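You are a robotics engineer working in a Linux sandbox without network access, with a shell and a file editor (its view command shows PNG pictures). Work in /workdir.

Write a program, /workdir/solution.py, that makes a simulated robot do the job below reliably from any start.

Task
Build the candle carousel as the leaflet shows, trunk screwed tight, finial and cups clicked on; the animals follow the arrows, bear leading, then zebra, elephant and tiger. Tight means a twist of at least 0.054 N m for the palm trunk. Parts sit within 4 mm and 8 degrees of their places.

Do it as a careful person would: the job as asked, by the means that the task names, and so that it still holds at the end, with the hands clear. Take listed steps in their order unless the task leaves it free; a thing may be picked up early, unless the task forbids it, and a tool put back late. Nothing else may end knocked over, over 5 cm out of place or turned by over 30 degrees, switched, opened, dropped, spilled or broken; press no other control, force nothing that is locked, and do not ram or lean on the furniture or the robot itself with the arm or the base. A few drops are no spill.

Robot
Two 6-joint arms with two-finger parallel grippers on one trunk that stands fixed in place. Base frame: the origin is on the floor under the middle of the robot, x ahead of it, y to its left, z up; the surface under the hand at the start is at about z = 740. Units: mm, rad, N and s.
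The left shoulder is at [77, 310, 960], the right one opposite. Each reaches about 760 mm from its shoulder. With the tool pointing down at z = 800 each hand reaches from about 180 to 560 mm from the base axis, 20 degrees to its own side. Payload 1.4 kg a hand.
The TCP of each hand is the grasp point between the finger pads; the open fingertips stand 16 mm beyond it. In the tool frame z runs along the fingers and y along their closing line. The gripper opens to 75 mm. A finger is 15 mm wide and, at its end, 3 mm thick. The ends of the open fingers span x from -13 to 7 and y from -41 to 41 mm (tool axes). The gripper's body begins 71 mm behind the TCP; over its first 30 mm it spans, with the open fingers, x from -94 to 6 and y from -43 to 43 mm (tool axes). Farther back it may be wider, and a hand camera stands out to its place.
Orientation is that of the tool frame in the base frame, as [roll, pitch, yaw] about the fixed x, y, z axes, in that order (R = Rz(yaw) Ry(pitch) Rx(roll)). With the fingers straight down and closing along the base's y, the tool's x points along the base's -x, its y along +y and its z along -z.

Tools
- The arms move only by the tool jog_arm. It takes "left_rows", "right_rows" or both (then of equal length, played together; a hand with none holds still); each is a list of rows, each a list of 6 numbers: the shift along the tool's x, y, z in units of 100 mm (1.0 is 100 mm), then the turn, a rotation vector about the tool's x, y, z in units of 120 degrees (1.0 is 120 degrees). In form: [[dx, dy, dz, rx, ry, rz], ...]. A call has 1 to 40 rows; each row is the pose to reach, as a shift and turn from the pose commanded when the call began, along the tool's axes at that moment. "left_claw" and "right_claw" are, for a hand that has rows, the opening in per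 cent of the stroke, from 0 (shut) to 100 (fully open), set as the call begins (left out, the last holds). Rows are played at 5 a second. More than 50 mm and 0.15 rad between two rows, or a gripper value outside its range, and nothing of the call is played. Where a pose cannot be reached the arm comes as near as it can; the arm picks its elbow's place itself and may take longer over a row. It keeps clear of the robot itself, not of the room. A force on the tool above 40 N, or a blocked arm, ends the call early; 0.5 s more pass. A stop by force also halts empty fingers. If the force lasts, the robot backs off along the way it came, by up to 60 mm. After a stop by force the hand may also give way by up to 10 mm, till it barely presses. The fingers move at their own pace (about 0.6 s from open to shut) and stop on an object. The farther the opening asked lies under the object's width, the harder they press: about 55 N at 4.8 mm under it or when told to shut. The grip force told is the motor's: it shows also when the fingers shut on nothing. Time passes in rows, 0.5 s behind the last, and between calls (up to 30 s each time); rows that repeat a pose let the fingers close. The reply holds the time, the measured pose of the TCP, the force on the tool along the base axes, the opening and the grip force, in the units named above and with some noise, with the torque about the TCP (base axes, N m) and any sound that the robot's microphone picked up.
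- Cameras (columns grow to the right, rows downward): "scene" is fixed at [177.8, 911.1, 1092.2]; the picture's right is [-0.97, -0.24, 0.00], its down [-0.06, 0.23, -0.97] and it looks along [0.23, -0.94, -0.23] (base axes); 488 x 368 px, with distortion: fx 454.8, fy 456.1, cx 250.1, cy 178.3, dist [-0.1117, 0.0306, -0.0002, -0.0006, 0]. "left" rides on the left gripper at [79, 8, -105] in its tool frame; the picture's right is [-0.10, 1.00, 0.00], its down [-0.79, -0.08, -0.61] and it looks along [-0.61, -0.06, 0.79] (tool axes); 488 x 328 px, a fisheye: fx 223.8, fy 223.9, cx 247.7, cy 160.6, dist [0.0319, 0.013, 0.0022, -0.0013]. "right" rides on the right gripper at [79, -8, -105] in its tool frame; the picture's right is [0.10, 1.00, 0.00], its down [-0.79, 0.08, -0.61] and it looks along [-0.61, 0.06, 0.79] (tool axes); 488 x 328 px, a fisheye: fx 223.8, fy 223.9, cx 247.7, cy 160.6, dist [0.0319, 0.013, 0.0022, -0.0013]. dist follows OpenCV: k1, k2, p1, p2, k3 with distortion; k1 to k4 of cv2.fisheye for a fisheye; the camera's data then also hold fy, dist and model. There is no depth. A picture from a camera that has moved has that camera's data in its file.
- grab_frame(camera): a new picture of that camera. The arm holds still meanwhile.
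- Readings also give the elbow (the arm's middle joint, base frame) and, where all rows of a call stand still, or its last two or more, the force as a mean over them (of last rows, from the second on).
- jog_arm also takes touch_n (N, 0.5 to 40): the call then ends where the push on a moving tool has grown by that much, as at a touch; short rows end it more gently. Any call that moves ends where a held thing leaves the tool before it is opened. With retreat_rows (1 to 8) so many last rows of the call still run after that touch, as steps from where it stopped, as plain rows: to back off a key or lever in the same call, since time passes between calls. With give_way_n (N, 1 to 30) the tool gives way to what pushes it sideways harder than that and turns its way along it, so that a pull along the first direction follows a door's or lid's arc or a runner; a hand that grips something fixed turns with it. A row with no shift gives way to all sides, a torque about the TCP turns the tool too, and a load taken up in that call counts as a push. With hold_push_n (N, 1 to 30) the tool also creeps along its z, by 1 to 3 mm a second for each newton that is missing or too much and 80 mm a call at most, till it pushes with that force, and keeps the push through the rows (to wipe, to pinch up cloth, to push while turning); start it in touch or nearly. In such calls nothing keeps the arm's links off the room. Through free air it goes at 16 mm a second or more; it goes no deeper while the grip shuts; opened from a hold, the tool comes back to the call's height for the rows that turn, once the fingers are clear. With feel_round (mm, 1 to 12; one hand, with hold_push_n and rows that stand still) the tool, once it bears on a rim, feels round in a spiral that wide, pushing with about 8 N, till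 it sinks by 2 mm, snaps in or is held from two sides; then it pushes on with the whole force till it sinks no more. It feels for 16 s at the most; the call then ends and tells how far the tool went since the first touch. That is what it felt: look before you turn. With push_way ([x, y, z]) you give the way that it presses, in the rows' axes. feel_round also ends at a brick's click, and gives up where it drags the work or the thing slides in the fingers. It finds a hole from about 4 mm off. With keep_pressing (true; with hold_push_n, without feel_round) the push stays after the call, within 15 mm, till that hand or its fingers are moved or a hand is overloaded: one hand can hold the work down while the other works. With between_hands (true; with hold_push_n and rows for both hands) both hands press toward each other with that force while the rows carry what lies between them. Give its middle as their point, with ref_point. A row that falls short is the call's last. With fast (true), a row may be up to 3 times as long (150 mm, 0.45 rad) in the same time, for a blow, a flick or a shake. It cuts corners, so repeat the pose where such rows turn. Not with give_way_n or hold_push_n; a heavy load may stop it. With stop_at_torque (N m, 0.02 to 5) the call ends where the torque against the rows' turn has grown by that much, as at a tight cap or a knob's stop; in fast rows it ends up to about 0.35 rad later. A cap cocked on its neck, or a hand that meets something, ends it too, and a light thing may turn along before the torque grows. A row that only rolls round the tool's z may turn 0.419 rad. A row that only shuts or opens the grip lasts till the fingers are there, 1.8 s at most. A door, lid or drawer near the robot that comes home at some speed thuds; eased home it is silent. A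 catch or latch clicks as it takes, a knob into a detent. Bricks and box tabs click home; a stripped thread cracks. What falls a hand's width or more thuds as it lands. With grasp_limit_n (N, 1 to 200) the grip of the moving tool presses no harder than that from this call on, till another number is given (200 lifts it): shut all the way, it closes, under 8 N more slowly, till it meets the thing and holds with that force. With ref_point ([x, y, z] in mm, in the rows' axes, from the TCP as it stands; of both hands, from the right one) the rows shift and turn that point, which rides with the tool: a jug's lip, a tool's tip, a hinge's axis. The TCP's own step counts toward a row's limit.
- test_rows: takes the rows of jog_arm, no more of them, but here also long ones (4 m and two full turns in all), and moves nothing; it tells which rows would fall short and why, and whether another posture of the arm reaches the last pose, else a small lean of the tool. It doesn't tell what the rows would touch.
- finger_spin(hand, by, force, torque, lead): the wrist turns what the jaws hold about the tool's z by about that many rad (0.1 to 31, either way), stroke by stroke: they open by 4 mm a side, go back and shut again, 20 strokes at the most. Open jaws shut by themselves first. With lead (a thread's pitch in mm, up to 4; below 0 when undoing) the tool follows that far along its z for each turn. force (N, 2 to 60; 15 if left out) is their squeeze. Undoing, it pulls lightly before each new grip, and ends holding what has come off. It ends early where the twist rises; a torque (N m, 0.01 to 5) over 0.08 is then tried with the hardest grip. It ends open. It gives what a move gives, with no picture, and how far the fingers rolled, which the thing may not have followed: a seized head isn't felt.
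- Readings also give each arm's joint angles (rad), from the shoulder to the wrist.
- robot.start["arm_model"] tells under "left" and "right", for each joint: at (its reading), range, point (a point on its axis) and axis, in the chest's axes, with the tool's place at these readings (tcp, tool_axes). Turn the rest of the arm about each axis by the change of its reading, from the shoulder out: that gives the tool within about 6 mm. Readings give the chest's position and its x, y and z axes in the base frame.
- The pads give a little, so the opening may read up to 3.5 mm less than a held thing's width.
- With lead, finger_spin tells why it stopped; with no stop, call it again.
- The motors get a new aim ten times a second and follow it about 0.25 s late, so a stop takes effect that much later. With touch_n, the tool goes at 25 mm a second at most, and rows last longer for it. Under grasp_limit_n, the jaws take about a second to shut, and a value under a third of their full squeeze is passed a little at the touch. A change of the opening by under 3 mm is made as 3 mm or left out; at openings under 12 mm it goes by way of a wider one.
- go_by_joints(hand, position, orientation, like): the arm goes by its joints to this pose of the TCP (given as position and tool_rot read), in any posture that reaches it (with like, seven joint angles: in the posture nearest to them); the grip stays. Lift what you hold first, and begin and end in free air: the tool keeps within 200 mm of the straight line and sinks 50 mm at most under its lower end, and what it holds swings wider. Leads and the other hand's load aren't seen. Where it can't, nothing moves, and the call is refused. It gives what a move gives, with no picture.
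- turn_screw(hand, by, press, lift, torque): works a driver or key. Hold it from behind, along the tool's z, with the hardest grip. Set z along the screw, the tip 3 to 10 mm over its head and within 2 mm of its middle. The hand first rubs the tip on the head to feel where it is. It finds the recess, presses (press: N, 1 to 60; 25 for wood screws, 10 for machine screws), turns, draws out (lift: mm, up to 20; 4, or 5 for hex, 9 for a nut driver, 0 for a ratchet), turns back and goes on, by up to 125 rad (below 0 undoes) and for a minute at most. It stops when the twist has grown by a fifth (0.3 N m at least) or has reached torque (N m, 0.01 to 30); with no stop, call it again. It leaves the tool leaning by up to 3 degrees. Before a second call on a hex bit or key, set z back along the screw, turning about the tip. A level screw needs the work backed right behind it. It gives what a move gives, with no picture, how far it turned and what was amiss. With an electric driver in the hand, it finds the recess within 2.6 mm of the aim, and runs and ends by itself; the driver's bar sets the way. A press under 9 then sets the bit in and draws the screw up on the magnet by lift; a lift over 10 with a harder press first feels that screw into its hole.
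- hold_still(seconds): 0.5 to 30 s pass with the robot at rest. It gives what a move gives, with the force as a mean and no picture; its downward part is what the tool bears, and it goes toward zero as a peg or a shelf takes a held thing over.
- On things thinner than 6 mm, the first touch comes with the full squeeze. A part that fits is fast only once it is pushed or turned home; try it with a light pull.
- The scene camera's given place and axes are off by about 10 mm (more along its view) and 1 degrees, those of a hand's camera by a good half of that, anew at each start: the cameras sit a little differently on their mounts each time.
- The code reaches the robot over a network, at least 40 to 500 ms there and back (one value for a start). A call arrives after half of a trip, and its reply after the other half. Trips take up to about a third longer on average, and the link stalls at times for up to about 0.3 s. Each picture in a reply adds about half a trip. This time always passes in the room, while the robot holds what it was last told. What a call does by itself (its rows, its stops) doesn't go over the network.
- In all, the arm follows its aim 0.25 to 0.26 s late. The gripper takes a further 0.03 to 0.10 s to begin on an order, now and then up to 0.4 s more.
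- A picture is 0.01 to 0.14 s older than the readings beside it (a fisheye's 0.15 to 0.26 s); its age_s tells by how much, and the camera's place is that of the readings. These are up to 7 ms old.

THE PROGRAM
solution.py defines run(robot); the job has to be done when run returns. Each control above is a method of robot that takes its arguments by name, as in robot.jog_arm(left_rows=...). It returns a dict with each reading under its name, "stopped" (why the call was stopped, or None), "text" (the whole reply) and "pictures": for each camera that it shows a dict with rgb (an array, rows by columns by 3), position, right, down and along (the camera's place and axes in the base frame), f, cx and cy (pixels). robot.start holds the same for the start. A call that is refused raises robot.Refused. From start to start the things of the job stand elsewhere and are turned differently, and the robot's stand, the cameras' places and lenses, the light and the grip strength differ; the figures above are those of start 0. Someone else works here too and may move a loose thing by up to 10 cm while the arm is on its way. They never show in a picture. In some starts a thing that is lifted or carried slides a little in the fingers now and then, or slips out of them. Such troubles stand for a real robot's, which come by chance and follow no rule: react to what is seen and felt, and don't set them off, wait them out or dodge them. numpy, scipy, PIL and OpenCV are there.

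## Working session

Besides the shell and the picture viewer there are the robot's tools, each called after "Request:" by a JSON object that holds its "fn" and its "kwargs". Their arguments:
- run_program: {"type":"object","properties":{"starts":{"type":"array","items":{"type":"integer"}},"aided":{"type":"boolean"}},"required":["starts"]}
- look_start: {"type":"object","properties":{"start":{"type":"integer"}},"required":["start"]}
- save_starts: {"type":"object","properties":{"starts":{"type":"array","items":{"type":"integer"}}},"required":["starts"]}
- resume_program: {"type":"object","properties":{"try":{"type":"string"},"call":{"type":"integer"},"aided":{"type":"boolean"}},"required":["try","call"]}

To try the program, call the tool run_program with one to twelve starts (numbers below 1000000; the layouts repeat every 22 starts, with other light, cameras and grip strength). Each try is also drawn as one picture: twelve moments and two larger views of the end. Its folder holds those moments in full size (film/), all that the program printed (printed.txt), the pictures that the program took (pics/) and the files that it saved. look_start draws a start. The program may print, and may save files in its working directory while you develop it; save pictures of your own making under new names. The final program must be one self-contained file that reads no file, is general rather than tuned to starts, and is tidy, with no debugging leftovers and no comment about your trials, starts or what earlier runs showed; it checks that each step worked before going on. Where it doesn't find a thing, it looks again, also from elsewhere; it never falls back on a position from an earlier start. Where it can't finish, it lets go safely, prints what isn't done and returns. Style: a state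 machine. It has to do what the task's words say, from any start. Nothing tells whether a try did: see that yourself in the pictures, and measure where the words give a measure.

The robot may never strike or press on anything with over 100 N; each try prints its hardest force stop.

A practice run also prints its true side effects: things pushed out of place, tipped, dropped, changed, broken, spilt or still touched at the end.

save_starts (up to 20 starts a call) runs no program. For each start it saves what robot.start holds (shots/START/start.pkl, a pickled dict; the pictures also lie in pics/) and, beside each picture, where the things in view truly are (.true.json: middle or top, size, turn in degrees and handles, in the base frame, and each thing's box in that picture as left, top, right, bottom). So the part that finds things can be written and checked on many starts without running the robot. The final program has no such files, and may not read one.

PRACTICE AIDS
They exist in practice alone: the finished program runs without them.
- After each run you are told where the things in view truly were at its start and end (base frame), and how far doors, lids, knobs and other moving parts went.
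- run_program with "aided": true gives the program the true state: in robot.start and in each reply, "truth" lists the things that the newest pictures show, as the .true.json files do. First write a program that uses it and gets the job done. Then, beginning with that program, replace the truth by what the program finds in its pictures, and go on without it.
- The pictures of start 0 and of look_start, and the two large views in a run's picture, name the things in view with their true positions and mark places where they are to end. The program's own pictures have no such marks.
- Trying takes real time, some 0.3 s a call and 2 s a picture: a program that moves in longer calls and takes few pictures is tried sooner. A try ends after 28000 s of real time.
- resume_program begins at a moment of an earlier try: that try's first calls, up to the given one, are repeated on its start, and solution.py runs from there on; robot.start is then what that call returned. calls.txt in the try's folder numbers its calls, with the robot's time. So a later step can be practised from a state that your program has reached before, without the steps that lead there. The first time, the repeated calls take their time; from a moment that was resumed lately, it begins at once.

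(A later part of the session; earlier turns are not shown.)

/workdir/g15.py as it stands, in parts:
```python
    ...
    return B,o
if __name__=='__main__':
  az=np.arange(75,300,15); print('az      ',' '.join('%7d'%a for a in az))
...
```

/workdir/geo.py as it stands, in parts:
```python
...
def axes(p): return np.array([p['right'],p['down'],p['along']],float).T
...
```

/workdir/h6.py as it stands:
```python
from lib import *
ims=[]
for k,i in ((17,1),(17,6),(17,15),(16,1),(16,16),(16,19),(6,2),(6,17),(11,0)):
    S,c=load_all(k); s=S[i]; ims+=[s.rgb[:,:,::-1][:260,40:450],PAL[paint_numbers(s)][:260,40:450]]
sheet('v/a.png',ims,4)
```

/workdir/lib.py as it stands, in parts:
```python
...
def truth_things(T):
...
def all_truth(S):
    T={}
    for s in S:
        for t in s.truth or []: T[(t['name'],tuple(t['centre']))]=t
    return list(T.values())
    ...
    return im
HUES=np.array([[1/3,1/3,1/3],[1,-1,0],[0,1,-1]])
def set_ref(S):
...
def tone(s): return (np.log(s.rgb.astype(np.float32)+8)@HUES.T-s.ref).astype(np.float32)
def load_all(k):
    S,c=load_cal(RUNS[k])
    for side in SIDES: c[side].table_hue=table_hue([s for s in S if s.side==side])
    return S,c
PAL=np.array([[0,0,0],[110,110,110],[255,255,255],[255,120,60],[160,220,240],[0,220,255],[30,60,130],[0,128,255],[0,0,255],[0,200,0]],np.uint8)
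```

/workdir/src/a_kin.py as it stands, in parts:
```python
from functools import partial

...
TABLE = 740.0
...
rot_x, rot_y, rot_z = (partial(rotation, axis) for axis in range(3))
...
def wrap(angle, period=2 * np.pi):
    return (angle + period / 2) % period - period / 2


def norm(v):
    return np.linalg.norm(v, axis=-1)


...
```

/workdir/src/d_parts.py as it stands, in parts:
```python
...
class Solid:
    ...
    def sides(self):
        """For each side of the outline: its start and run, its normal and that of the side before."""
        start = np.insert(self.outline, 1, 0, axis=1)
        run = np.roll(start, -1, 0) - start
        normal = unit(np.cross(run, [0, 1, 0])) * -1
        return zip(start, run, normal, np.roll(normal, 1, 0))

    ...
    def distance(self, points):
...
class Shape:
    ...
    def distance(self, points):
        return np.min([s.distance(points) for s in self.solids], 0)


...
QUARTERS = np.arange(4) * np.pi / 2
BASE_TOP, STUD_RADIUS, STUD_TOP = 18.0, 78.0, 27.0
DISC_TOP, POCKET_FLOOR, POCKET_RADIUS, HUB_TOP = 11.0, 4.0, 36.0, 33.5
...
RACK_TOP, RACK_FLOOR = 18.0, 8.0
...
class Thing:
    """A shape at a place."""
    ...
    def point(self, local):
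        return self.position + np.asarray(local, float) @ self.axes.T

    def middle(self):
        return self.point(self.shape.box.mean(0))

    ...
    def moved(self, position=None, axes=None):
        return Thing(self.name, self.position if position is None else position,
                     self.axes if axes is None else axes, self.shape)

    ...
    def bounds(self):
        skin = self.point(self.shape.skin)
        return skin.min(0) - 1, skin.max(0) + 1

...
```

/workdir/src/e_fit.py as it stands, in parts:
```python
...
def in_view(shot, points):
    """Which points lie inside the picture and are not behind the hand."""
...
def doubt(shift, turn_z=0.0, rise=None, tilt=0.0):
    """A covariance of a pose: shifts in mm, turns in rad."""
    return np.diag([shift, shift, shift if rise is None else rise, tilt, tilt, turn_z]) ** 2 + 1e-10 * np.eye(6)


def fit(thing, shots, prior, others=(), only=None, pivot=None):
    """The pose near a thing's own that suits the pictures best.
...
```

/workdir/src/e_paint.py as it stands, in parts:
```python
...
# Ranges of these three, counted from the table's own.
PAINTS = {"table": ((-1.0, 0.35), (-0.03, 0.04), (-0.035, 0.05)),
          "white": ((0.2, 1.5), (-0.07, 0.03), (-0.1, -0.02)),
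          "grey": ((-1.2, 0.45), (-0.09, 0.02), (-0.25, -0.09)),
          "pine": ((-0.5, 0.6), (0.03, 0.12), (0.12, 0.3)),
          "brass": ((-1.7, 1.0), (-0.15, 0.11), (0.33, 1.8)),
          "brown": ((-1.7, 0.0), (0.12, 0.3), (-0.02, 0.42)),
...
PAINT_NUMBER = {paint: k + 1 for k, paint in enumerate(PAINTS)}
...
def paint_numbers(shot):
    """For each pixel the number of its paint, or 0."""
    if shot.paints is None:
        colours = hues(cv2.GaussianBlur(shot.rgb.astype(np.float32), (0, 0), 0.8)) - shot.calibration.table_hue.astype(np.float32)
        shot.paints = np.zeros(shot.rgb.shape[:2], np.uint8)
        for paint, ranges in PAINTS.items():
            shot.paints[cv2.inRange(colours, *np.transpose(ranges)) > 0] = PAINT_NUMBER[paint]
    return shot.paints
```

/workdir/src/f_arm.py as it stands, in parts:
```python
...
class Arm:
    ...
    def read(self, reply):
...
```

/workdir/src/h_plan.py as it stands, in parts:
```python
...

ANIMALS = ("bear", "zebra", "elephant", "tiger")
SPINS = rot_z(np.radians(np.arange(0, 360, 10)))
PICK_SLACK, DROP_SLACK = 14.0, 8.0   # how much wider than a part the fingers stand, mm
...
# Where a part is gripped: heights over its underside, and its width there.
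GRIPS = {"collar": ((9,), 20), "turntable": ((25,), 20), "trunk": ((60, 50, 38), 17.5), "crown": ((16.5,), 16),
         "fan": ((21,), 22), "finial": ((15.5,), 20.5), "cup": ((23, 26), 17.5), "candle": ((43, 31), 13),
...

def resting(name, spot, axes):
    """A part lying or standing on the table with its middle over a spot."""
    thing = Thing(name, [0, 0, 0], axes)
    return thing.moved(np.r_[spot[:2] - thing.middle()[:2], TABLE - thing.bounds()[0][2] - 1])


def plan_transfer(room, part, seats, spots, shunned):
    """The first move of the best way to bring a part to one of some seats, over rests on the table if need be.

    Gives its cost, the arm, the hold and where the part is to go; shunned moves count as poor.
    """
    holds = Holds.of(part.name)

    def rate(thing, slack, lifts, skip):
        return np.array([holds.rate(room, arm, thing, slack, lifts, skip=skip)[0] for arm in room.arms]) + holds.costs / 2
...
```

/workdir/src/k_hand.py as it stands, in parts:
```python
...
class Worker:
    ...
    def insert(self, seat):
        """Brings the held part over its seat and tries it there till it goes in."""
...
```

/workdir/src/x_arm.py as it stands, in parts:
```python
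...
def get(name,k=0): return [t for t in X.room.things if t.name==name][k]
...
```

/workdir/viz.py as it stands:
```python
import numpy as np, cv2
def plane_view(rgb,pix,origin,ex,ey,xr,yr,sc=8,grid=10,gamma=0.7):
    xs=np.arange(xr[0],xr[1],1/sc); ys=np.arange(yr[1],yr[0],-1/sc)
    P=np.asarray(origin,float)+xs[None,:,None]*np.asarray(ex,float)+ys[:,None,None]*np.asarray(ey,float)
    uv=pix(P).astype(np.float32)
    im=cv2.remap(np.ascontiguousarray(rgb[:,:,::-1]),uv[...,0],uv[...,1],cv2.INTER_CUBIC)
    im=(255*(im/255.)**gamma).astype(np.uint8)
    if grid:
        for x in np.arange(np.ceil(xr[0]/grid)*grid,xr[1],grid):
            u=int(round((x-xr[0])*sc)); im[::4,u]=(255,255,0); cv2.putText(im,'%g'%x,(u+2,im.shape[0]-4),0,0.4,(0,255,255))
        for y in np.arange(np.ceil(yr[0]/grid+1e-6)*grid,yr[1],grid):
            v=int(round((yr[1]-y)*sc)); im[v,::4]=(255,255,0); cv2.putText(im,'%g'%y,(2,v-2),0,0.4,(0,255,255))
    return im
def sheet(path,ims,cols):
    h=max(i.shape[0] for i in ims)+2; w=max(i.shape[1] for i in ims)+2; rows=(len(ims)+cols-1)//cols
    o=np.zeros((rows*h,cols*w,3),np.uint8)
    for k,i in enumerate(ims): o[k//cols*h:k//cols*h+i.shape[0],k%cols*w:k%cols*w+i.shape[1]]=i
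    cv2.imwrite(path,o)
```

View /workdir/v/a.png

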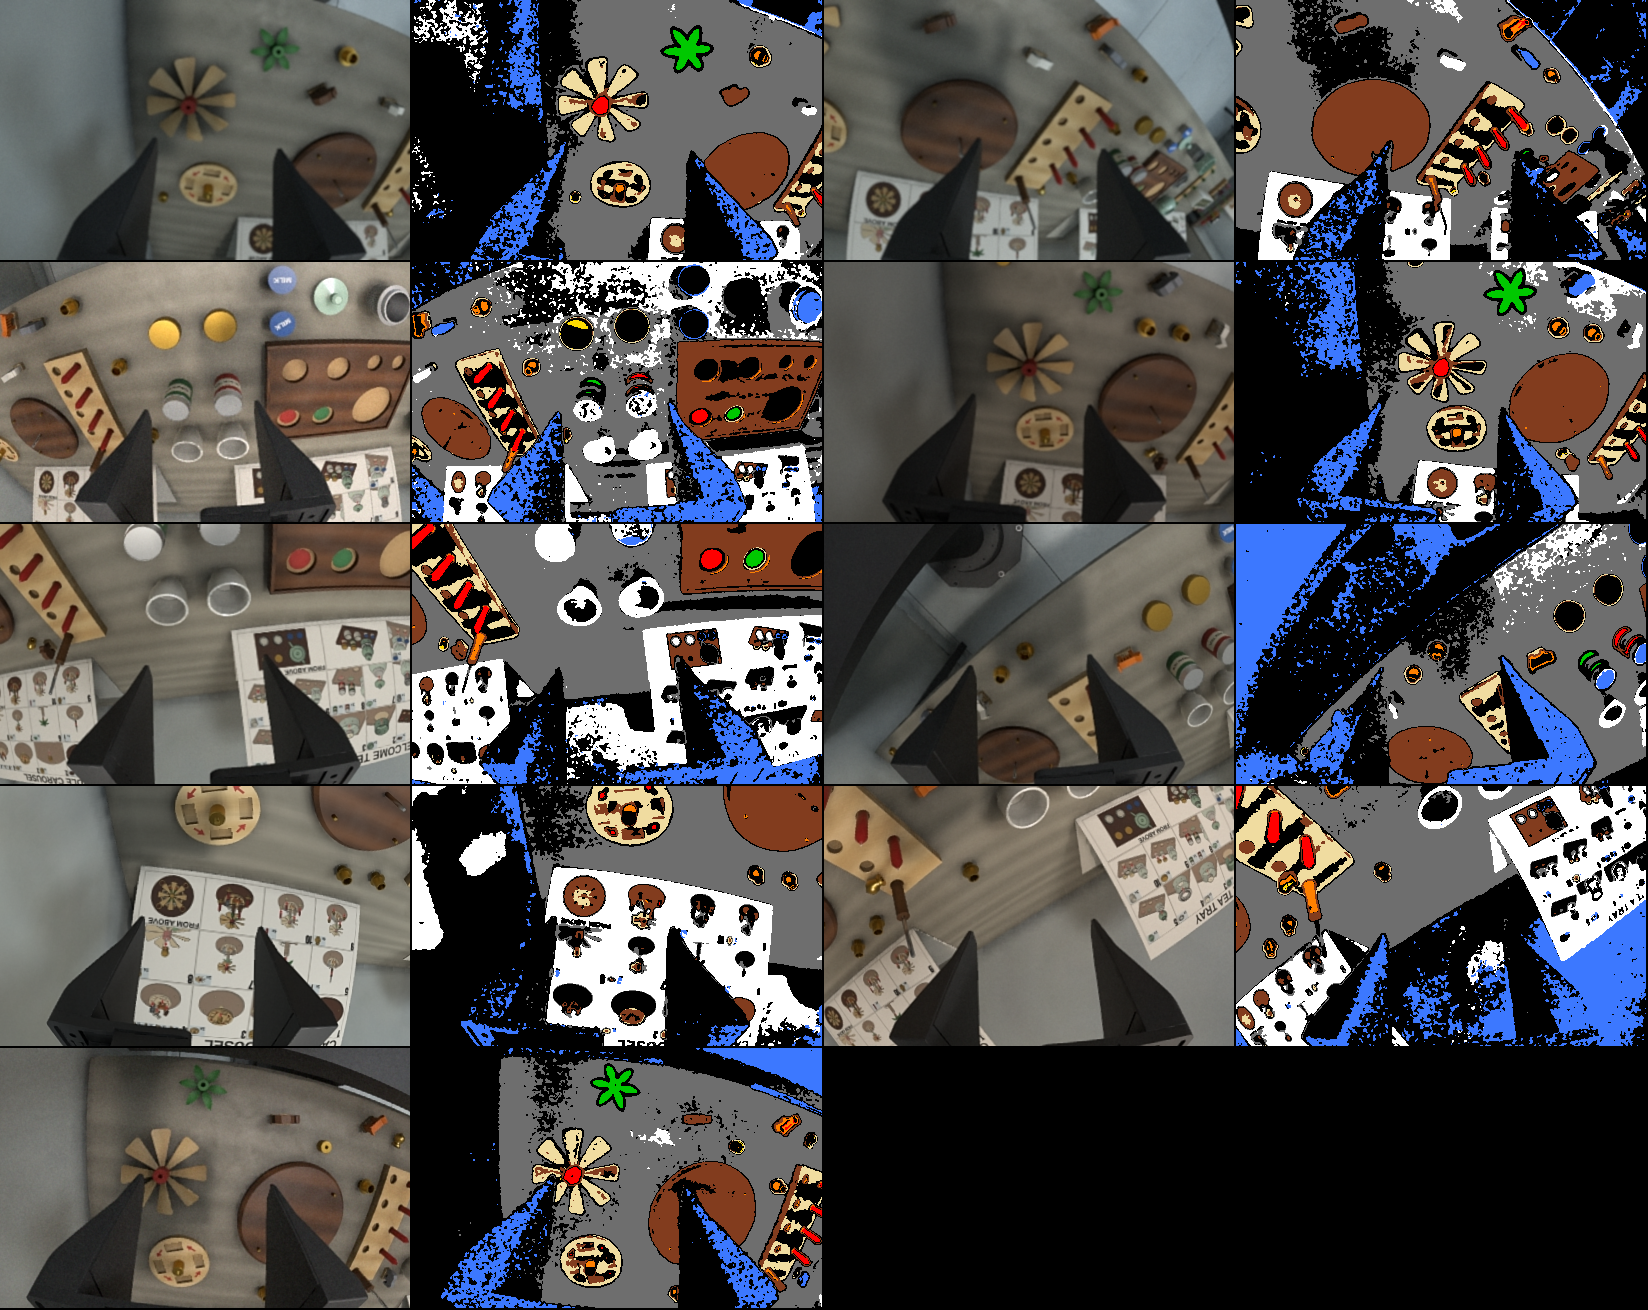

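```bash
cd /workdir && python3 - <<'E'
s=open('lib.py').read()
i=s.index('HUES=np.array'); j=s.index('def load_all')
open('lib.py','w').write(s[:i]+s[j:])
E
cat >> src/e_paint.py <<'E'


def votes(shots, points):
    """For each paint the share of the pictures that show it at some points; near and steep views count more."""
    flat = points.reshape(-1, 3).astype(np.float32)
    tally = np.zeros((len(PAINTS) + 1, len(flat)), np.float32)
    for shot in shots:
        sight = flat - shot.place.astype(np.float32)
        weights = (sight[:, 2] / np.einsum("ni,ni->n", sight, sight) * 200) ** 2
        rows = np.flatnonzero((weights > 0.03) & (sight[:, 2] < -30))
        pixels = np.round(shot.lens.pixels(sight[rows] @ shot.axes.astype(np.float32))).astype(int)
        inside = ((pixels >= 0) & (pixels < shot.lens.size)).all(1)
        rows, (u, v) = rows[inside], pixels[inside].T
        tally[paint_numbers(shot)[v, u], rows] += weights[rows] * ~shot.covered[v, u]
    return dict(zip(PAINTS, (tally[1:] / (tally.sum(0) + 0.05)).reshape(-1, *points.shape[:-1])))
E
cat > h7.py <<'E'
from lib import *
import time
ims=[]
for k in map(int,sys.argv[2:]):
    S,c=load_all(k); xs=np.arange(850,120,-2.); ys=np.arange(420,-620,-2.); P=np.stack(np.broadcast_arrays(xs[:,None],ys[None],float(sys.argv[1])),-1)
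    t=time.time(); V=votes(S,P); print(time.time()-t)
    im=sum(v[...,None]*PAL[i+1] for i,v in enumerate(V.values())).astype(np.uint8); cv2.putText(im,'L%d'%k,(5,20),0,.7,(0,255,255),2); ims.append(im)
sheet('v/a.png',ims,3)
E
python3 h7.py 752 0 2 6 7 11 13 16 17 19
```

```text
0.6456449031829834
0.5477447509765625
0.565915584564209
0.5747649669647217
0.6148865222930908
0.7691314220428467
0.6020956039428711
0.5707089900970459
0.49431681632995605
```

View /workdir/v/a.png

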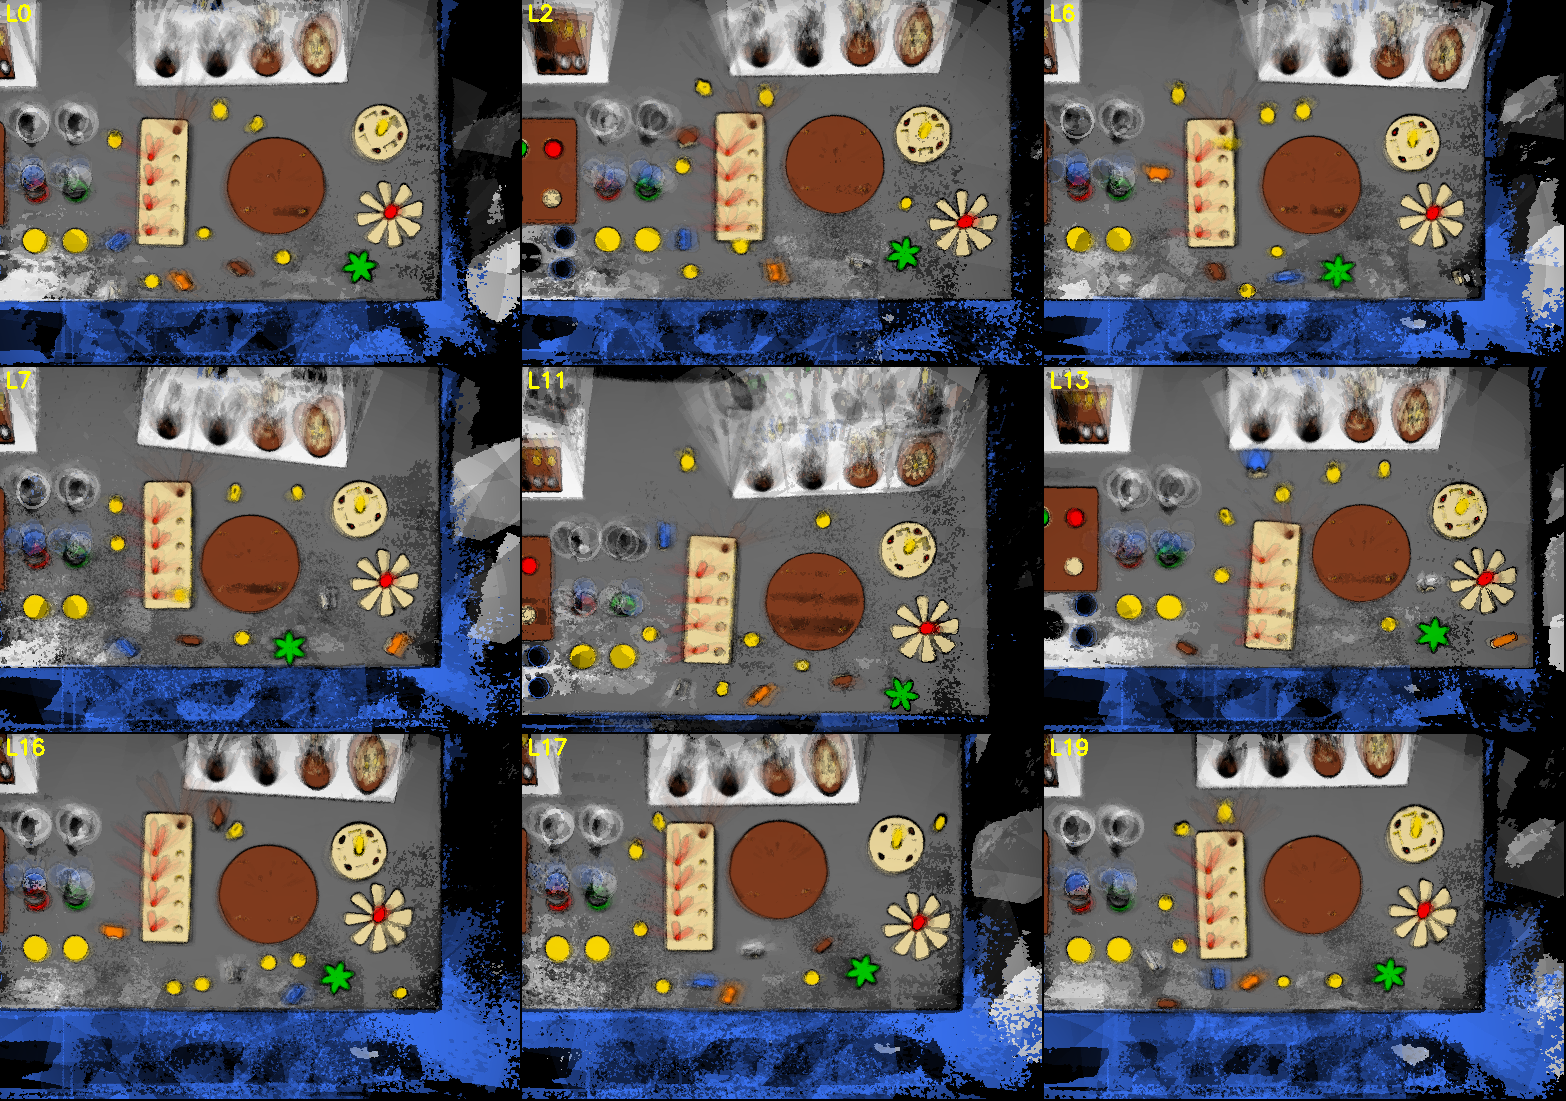

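```bash
cd /workdir && python3 - <<'E'
s=open('src/e_paint.py').read()
s=s.replace('''"table": ((-1.0, 0.35), (-0.03, 0.04), (-0.035, 0.05)),
          "white": ((0.2, 1.5), (-0.07, 0.03), (-0.1, -0.02)),''','''"table": ((-1.2, 0.5), (-0.06, 0.07), (-0.09, 0.09)),
          "white": ((0.1, 1.5), (-0.07, 0.04), (-0.1, 0.01)),''')
s=s.replace('''            shot.paints[cv2.inRange(colours, *np.transpose(ranges)) > 0] = PAINT_NUMBER[paint]
''','''            shot.paints[cv2.inRange(colours, *np.transpose(ranges)) > 0] = PAINT_NUMBER[paint]
        shot.paints[shot.paints == PAINT_NUMBER["table"]] = 0
        smooth = ndimage.gaussian_gradient_magnitude(colours[..., 0], 1.0) < 0.022
        patches, count = ndimage.label(ndimage.binary_opening(smooth & (cv2.inRange(colours, *np.transpose(PAINTS["table"])) > 0),
                                                              iterations=2))
        plain = np.bincount(patches.ravel(), norm(colours[..., 1:]).ravel() < 0.035)
        is_table = (plain > 400) & (plain > 0.25 * np.bincount(patches.ravel())) & (np.arange(count + 1) > 0)
        shot.paints[is_table[patches]] = PAINT_NUMBER["table"]
''')
open('src/e_paint.py','w').write(s)
E
python3 h6.py; cp v/a.png v/b.png; python3 h7.py 760 0 2 6 7 11 13 16 17 19 >/dev/null
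```

```text
(no output)
```

View /workdir/v/a.png

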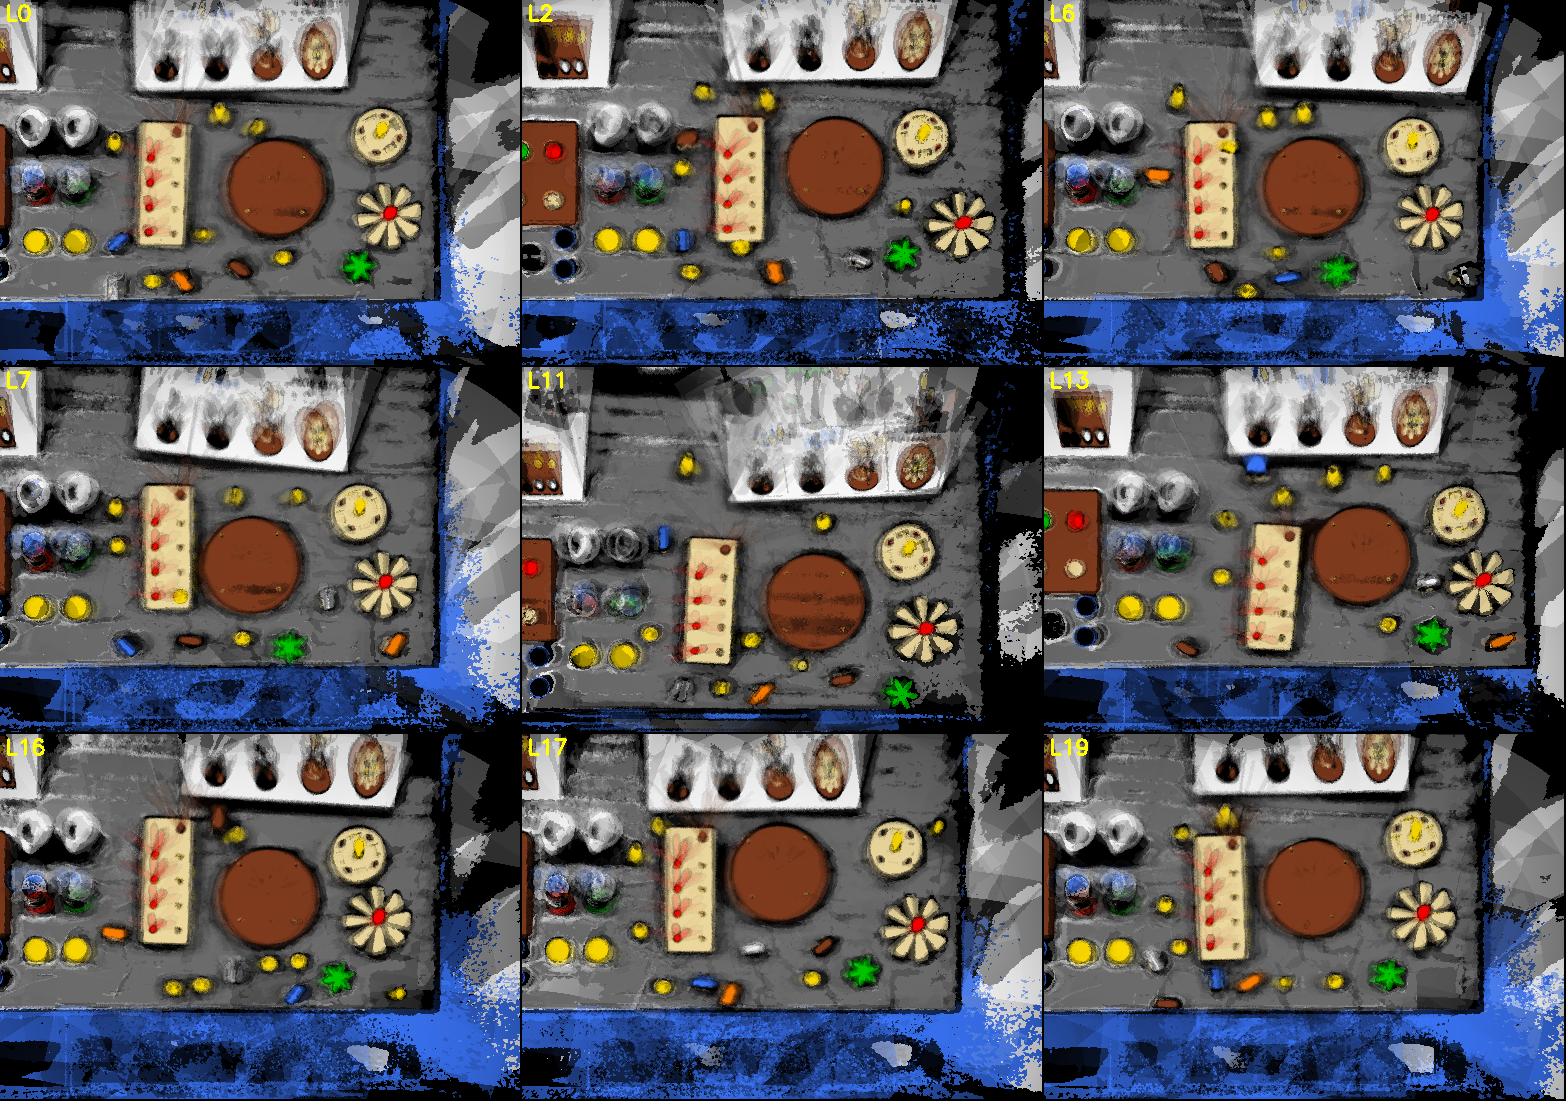

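```bash
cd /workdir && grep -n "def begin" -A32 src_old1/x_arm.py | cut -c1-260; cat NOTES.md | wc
```

```text
46:def begin(robot,resume=None):
47-    X.robot=robot; X.arms=a,b=Arm(X,'right'),Arm(X,'left')
48-    if resume:
49-        X.calls,X.truth,W,st=pickle.load(open('/workdir/runs/'+resume.replace('/','/m_')+'.pkl','rb'))
50-        X.W={k:Thing(*v) for k,v in W.items()}
51-        for x,d in zip(X.arms,st): vars(x.calibration).update(d.pop('calibration')); vars(x).update(d)
52-        return a,b
53-    for t in robot.start['truth']: X.truth[t['name']]=t
54-    for x in X.arms: x.read(robot.start)
55-    b.swing([280,430,1000],ori())
56-    for x,sg in ((a,1),(b,-1)):
57-        for px,y,z,yaw,pitch,roll in VIEWS:
58-            try: x.swing([px,-sg*y,z],ori(sg*yaw,pitch,sg*roll)); look(x,'cal')
59-            except Trouble as e: print(e)
60-        x.swing([300,-sg*300,980],ori(0,10))
61-    C=[a.calibration,b.calibration]; calibrate(LOG,C)
62-    T={(t['name'],tuple(t['centre'])):t for s in LOG for t in s.truth or []}; TT=truth_things(T.values())
63-    for it in range(2):
64-        X.W={}
65-        for t in TT:
66-            f=t if t.tilt else fit(t,best_shots(LOG,t,10),doubt(3,0.05,0.3 if it else 3),[r for r in TT if r.name=='rack' and r is not t])
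67-            X.W[t.name+(str(sum(k.startswith(t.name) for k in X.W)) if t.name in('cup','candle') else '')]=f
68-        if not it: print('level',level(LOG,C,np.array([t.position for t in X.W.values() if t.name in('collar','crown','fan','bear','tiger','zebra','elephant')]))*[1,1e3,1e3])
69-    call('hold_still',seconds=0.5); mark('cal')
70-    return a,b
71-def az(a,p): return np.degrees(bearing(np.array(p)-SHOULDER[a.side]))
72-def at(p,R,g=(0,0,8)): return np.array(p,float)-R@np.array(g,float)
73-def rise(a,z=900): a.glide([*a.goal[0][:2],z],pace=30,learn=False)
74-def others(k): return [t for n,t in X.W.items() if n!=k and norm(t.position-X.W[k].position)<200]
75-def inspect(a,k,R,h,spots=((0,0,60),(-45,35,45),(-45,-35,45)),prior=None,p=None):
76-    t=X.W[k]; S=[]; f=unit(-R[:,0]*[-1,-1,0]); f=np.cross(UP,R[:,1]); f=-unit(f); l=np.cross(UP,f)
77-    for d in spots:
78-        a.swing((t.point([0,0,h]) if p is None else p)+f*d[0]+l*d[1]+UP*d[2],R); S.append(look(a,k))
     15     308    1724
```

```bash
cd /workdir && cat > src/e_see.py <<'E'

# ------------------------------------------------------------ finding things

ANIMALS = ("bear", "zebra", "elephant", "tiger")
PAINTS_OF = {"base": ["brown"], "rack": ["pine"], "turntable": ["pine", "brass"], "fan": ["pine", "red"], "crown": ["green"],
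             "trunk": ["brown"], "candle": ["red"], "collar": ["brass"], "finial": ["brass"], "cup": ["brass"],
             "bear": ["brown"], "zebra": ["white"], "elephant": ["grey"], "tiger": ["orange"]}
FALLEN = {"collar": [90], "cup": [67, 108, 180], "finial": [85], "candle": [90], "trunk": [90],
          **{name: [-87, 87] for name in ANIMALS}}   # the tilts, in degrees, at which a part can rest beside upright
TOPS = {"rack": [RACK_TOP, RACK_FLOOR], "base": [BASE_TOP], "turntable": [DISC_TOP]}
FOURFOLD = ("base", "turntable")


def resting(name, spot, axes, floor=TABLE):
    """A part lying or standing on a floor with its middle over a spot."""
    thing = Thing(name, [0, 0, 0], axes)
    return thing.moved(np.r_[spot[:2] - thing.middle()[:2], floor - thing.bounds()[0][2] - 1])


def is_round(name, axes):
    """Whether a part that rests so looks the same from all sides."""
    return name not in ANIMALS + FOURFOLD + ("rack",) and abs(axes[2, 2]) > 0.98


def nearest_shots(shots, point, count):
    seeing = [shot for shot in shots if in_view(shot, point[None])[0]]
    return sorted(seeing, key=lambda shot: norm(shot.place - point))[:count]


def floors_at(spot, things):
    """The heights on which something could rest at a spot."""
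    floors, bare = [], True
    for thing in things:
        if thing.name in TOPS:
            gap = thing.distance(np.array([[*spot[:2], thing.position[2] + 6]]), 10)[0]
            floors += [thing.position[2] + top for top in TOPS[thing.name] if gap < 5]
            bare &= gap > -5
    return floors + [TABLE] * bool(bare)


@cache
def template(name, tilt):
    """Points on top of a resting part, and points in a band around it."""
    thing = resting(name, np.zeros(2), rot_x(np.radians(tilt)), 0.0)
    low, high = thing.bounds()
    cell = np.sqrt(np.prod((high - low)[:2])) / 10
    pad = 3 * cell + 4
    grid = np.stack(np.meshgrid(*(np.arange(a - pad, b + pad, cell) for a, b in zip(low[:2], high)),
                                np.arange(1, high[2], 1.5), indexing="ij"), -1)
    inside = thing.distance(grid.reshape(-1, 3), 5).reshape(grid.shape[:3]) < 0.8
    tops = np.concatenate([grid[:, :, 0, :2], (inside * grid[..., 2]).max(2, keepdims=True) - 2], -1)
    off = ndimage.distance_transform_edt(~inside.any(2)) * cell
    band = tops[(off > 3) & (off < 4 + 2 * cell)]
    band[:, 2] = np.median(tops[off == 0, 2])
    return tops[off == 0], band


class Chart:
    """Which paints the pictures agree on, over a patch of the table and at several heights."""

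    CELL = np.array([3.0, 3.0, 8.0])

    def __init__(self, shots, low, high):
        self.shots = shots
        self.corner = np.r_[low, TABLE + 5]
        self.grid = np.stack(np.meshgrid(*map(np.arange, self.corner, np.r_[high, TABLE + 62], self.CELL), indexing="ij"), -1)
        self.votes = votes(shots, self.grid)

    def field(self, name, known):
        """The votes for a part's paints, but for those that known things account for."""
        field = sum(self.votes[paint] for paint in PAINTS_OF[name])
        for thing in known:
            if set(PAINTS_OF[thing.name]) & set(PAINTS_OF[name]):
                outline = cv2.convexHull(((thing.point(thing.shape.skin) - self.corner) / self.CELL)[:, 1::-1].round().astype(np.int32))
                field[ndimage.binary_dilation(cv2.fillConvexPoly(np.zeros(field.shape[:2], np.uint8), outline, 1))] = 0
        return field

    def peaks(self, field, size, count):
        """The middles of the strongest patches of some size."""
        blur = [size / 4 / self.CELL[0]] * 2 + [0]
        height = (ndimage.gaussian_filter(field, blur) - ndimage.gaussian_filter(field, np.multiply(blur, 2.2))).max(2)
        top = (height == ndimage.maximum_filter(height, int(size / self.CELL[0]) | 1)) & (height > 0.04)
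        return self.grid[top][np.argsort(-height[top])[:count], 0]

    def poses(self, name, field, spot, known):
        """The ways a part could rest near a spot, each with how well the paints bear it out."""
        rng, found = np.random.default_rng(0), []
        for tilt in [0] + FALLEN.get(name, []):
            on, band = template(name, tilt)
            points, size = np.vstack([on, band]), np.ptp(on[:, :2])
            weights = np.r_[np.full(len(on), 1 / len(on)), np.full(len(band), -1 / len(band))]
            yaws = [0.0] if is_round(name, rot_x(np.radians(tilt))) or name in FOURFOLD else QUARTERS
            for floor in floors_at(spot, known):
                for yaw in yaws:
                    best = np.r_[spot[:2], yaw]
                    for spread in (1.0, 0.4, 0.15):
                        tries = best + spread * rng.uniform(-1, 1, (100, 3)) * [size / 4, size / 4, 0.7 * (len(yaws) > 1)]
                        places = points @ rot_z(tries[:, 2]).mT + np.insert(tries[:, None, :2], 2, floor, axis=2)
                        cells = np.clip(np.round((places - self.corner) / self.CELL).astype(int), 0, np.array(field.shape) - 1)
                        scores = field[tuple(np.moveaxis(cells, -1, 0))] @ weights
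                        best = tries[scores.argmax()]
                    pose = resting(name, best, rot_z(best[2]) @ rot_x(np.radians(tilt)), floor)
                    found.append((scores.max() - 0.06 * (tilt != 0 and name != "finial"), pose))
        return sorted(found, key=lambda pair: -pair[0])

    def find(self, names, known, rise=0.5):
        """The parts of these names that can be made out beside the known things."""
        sightings = []
        for name in dict.fromkeys(names):
            field = self.field(name, known)
            alike = sum(PAINTS_OF[other] == PAINTS_OF[name] for other in names)
            size = np.sqrt(np.prod(np.ptp(template(name, 0)[0][:, :2], axis=0)))
            spots = [self.poses(name, field, spot, known)[:4] for spot in self.peaks(field, size, alike + 10)]
            for poses in sorted(spots, key=lambda poses: -poses[0][0])[:alike + 3]:
                if name in FOURFOLD:
                    poses = [(poses[0][0], poses[0][1].moved(axes=rot_z(yaw))) for yaw in np.arange(8) * np.pi / 16]
                for score, pose in poses:
                    if score > max(0.7 * poses[0][0], 0.5 * max(other[0][0] for other in spots), 0.1):
                        prior = doubt(2.5, 0.0 if is_round(name, pose.axes) else 0.07 if name in TOPS else 0.2, rise)
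                        sightings.append(fit(pose, nearest_shots(self.shots, pose.middle(), 6), prior, known))
                        sightings[-1].merit, sightings[-1].score = sightings[-1].match + score, score
        found, wanted = [], list(names)
        self.sightings = sightings
        for thing in sorted(sightings, key=lambda thing: -thing.merit):
            apart = all(other.distance(thing.point(thing.shape.skin), 1).min() > -2.5 and norm(other.middle() - thing.middle()) > 16
                        for other in found)
            if thing.name in wanted and apart and thing.match > 0.35:
                found.append(thing)
                wanted.remove(thing.name)
        return found
E
sed -i 's/^from functools import partial/from functools import cache, partial/' src/a_kin.py
python3 - <<'E'
s=open('/workdir/src/h_plan.py').read()
s=s.replace('ANIMALS = ("bear", "zebra", "elephant", "tiger")\n','')
i=s.index('def resting'); j=s.index('def plan_transfer')
open('/workdir/src/h_plan.py','w').write(s[:i]+s[j:])
E
cat > h8.py <<'E'
from lib import *
import time
def show(t,T):
    o=[x for x in T if x.name==t.name]; x=min(o,key=lambda x:norm(x.middle()-t.middle())) if o else None
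    e=(t.middle()-x.middle()) if x else np.zeros(3)
    per=np.pi/2 if t.name in FOURFOLD else 2*np.pi
    return '%s%s m%.2f s%.2f t%d %s'%(t.name,t.middle().round().astype(int),t.match,t.score,np.degrees(np.arccos(np.clip(t.axes[2,2],-1,1))),('e%.0f'%norm(e[:2])+('' if is_round(t.name,t.axes) or t.name=='finial' else ' y%.0f'%np.degrees(wrap(t.yaw()-x.yaw(),per)))) if x else '?')
if __name__=='__main__':
  for k in map(int,sys.argv[1:]):
    S,c=load_all(k); T=truth_things(all_truth(S)); t0=time.time()
    ch=Chart(S,[140,-600],[800,300]); t1=time.time()
    K=[]
    for names,rise in ((['base','rack'],3),(['turntable'],3),(['fan','crown'],3),(['trunk']+['candle']*4,1.5),(list(ANIMALS)+['collar','finial']+['cup']*4,1.5)):
        F=ch.find(names,K,rise); K+=F
        if len(F)<len(names): print('MISSING',names,[f.name for f in F])
    print('L%d'%k,'%.1f %.1f'%(t1-t0,time.time()-t1),' | '.join(show(t,T) for t in K),flush=True)
E
(python3 h8.py 0 2 > h1a.txt 2>&1 &) ; python3 h8.py 6 7 > h1b.txt 2>&1; sleep 3; cat h1a.txt h1b.txt
```

```text
L0 3.5 60.8 base[ 481 -131  766] m0.76 s0.90 t0 e4 y0 | rack[486  95 746] m0.83 s0.81 t0 e5 y-0 | turntable[ 590 -341  758] m0.83 s0.78 t0 e5 y-0 | fan[ 424 -359  752] m0.82 s0.59 t0 e4 | crown[ 318 -299  751] m0.74 s0.47 t0 e4 | trunk[590  67 809] m0.75 s0.55 t0 e2 | candle[486 120 775] m0.71 s0.59 t0 e3 | candle[435 122 774] m0.69 s0.59 t0 e4 | candle[386 124 775] m0.70 s0.57 t0 e3 | candle[536 119 774] m0.74 s0.53 t0 e3 | collar[385  13 746] m0.85 s0.73 t0 e4 | elephant[368 184 760] m0.67 s0.75 t0 e3 y0 | tiger[287  56 759] m0.66 s0.70 t0 e4 y0 | finial[287 117 750] m0.55 s0.79 t85 e387 | zebra[271 190 764] m0.70 s0.64 t0 e3 y1 | bear[314 -56 758] m0.70 s0.60 t0 e4 y2 | cup[ 336 -145  755] m0.61 s0.66 t0 e325 | cup[572 191 750]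 m0.65 s0.51 t0 e220 | cup[633 -18 750] m0.63 s0.50 t0 e3 | cup[601 -96 750] m0.46 s0.37 t66 e85 y-151
L2 2.9 61.8 base[ 524 -205  769] m0.78 s0.92 t0 e0 y0 | rack[494 -15 748] m0.85 s0.80 t0 e1 y-0 | turntable[ 584 -382  762] m0.87 s0.78 t0 e2 y0 | fan[ 405 -462  753] m0.84 s0.57 t0 e1 | crown[ 344 -344  751] m0.77 s0.45 t0 e2 | candle[492   9 778] m0.81 s0.60 t0 e1 | candle[542  10 778] m0.78 s0.60 t0 e1 | candle[443  10 777] m0.75 s0.59 t0 e1 | candle[392  10 777] m0.75 s0.59 t0 e1 | trunk[598 -40 813] m0.76 s0.55 t0 e0 | collar[ 446 -349  747] m0.81 s0.77 t0 e2 | finial[677  56 749] m0.75 s0.69 t84 e3 | elephant[372  99 761] m0.73 s0.68 t0 e2 y-0 | tiger[307 -84 759] m0.77 s0.63 t0 e1 y1 | cup[518 100 753] m0.73 s0.61 t0 e198 | cup[308  84 754] m0.71 s0.62 t0 e113 | zebra[ 329 -254  764] m0.70 s0.62 t0 e2 y1 | bear[572  90 757] m0.75 s0.57 t0 e1 y1 | cup[356 -17 757] m0.64 s0.67 t0 e2 | cup[657 -67 753] m0.72 s0.52 t0 e304
L6 3.7 61.5 base[ 482 -114  768] m0.83 s0.90 t0 e1 y-0 | rack[483  87 747] m0.82 s0.79 t0 e1 y-0 | turntable[ 568 -316  761] m0.90 s0.81 t0 e2 y-0 | fan[ 422 -355  753] m0.89 s0.56 t0 e1 | crown[ 308 -166  750] m0.77 s0.47 t0 e1 | candle[481 112 776] m0.79 s0.59 t0 e1 | candle[430 112 776] m0.75 s0.62 t0 e2 | trunk[587  63 812] m0.82 s0.54 t0 e2 | candle[380 111 776] m0.79 s0.56 t0 e1 | candle[531 113 776] m0.80 s0.54 t0 e1 | collar[348 -45 746] m0.89 s0.73 t0 e1 | finial[553  50 767] m0.77 s0.78 t84 e1 | tiger[500 194 757] m0.74 s0.71 t0 e2 y1 | elephant[296 -67 760] m0.72 s0.71 t0 e2 y-1 | cup[621 -26 753] m0.76 s0.60 t0 e353 | cup[629 -97 753] m0.76 s0.59 t0 e375 | cup[269  14 754] m0.75 s0.60 t0 e2 | bear[308  77 756] m0.77 s0.54 t0 e2 y1 | cup[662 153 753] m0.69 s0.51 t0 e415 | zebra[ 295 -419  763] m0.74 s0.44 t0 e2 y-0
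L7 3.2 60.2 base[459 -80 768] m0.79 s0.90 t0 e2 y-0 | rack[493  85 746] m0.81 s0.79 t0 e2 y-0 | turntable[ 570 -299  759] m0.85 s0.84 t0 e2 y-0 | fan[ 421 -350  752] m0.86 s0.61 t0 e2 | crown[ 289 -158  751] m0.71 s0.46 t0 e2 | trunk[598  60 810] m0.75 s0.53 t0 e0 | candle[492 111 775] m0.68 s0.59 t0 e2 | candle[391 111 775] m0.64 s0.59 t0 e2 | candle[542 111 775] m0.64 s0.57 t0 e1 | candle[441 111 774] m0.61 s0.56 t0 e2 | collar[ 604 -173  744] m0.78 s0.68 t0 e1 | elephant[289 166 760] m0.65 s0.75 t0 e2 y-1 | finial[307 -64 751] m0.53 s0.78 t84 e300 | tiger[ 294 -366  759] m0.63 s0.66 t0 e2 y0 | bear[303  39 756] m0.67 s0.60 t0 e2 y0 | zebra[ 384 -235  763] m0.65 s0.62 t0 e2 y-0 | cup[392  60 758] m0.64 s0.62 t180 e1 | cup[499 186 751] m0.63 s0.56 t0 e164 | cup[576 189 750] m0.58 s0.54 t0 e224 | cup[598 -50 751] m0.50 s0.33 t67 e233 y-179
```

```bash
cd /workdir && python3 -m cProfile -s tottime h8.py 6 2>&1 | cut -c1-150 | sed -n 2,32p
```

```text
         5609045 function calls (5592837 primitive calls) in 32.794 seconds

   Ordered by: internal time

   ncalls  tottime  percall  cumtime  percall filename:lineno(function)
    39840    6.348    0.000    7.256    0.000 <string>:682(nearest)
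     1992    4.661    0.002    5.815    0.003 <string>:675(scores)
   271657    3.984    0.000    3.984    0.000 {method 'reduce' of 'numpy.ufunc' objects}
      133    1.475    0.011    2.328    0.018 <string>:900(poses)
   130050    1.366    0.000    1.390    0.000 _methods.py:98(_clip)
     7140    1.328    0.000    1.328    0.000 {built-in method scipy.ndimage._nd_image.correlate1d}
     8155    0.971    0.000    2.042    0.000 <string>:463(distance)
     2988    0.939    0.000    4.550    0.002 <string>:657(__init__)
     7448    0.868    0.000    3.309    0.000 <string>:592(distance)
    26460    0.745    0.000    1.131    0.000 <string>:155(pixels)
     2988    0.716    0.000    6.979    0.002 <string>:628(unhidden)
    11980    0.628    0.000    0.628    0.000 {remap}
    77467    0.558    0.000    0.558    0.000 {method 'astype' of 'numpy.ndarray' objects}
    11952    0.515    0.000    1.127    0.000 <string>:669(<genexpr>)
        1    0.483    0.483    1.506    1.506 <string>:803(votes)
    44065    0.481    0.000    0.481    0.000 {method 'argmax' of 'numpy.ndarray' objects}
    98129    0.435    0.000    1.680    0.000 _linalg.py:2623(norm)
     2988    0.421    0.000    8.028    0.003 <string>:641(visible_edges)
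    29880    0.362    0.000    5.826    0.000 <string>:692(equations)
    26462    0.296    0.000    0.383    0.000 _polynomial_impl.py:711(polyval)
     7748    0.198    0.000    0.699    0.000 <string>:618(in_view)
     1690    0.187    0.000    8.196    0.005 <string>:699(refine)
     3016    0.182    0.000    0.182    0.000 {built-in method numpy._core._multiarray_umath.c_einsum}
      169    0.154    0.001   27.045    0.160 <string>:717(fit)
    42720    0.152    0.000    0.161    0.000 <string>:571(point)
       64    0.145    0.002    0.145    0.002 {distanceTransform}
```

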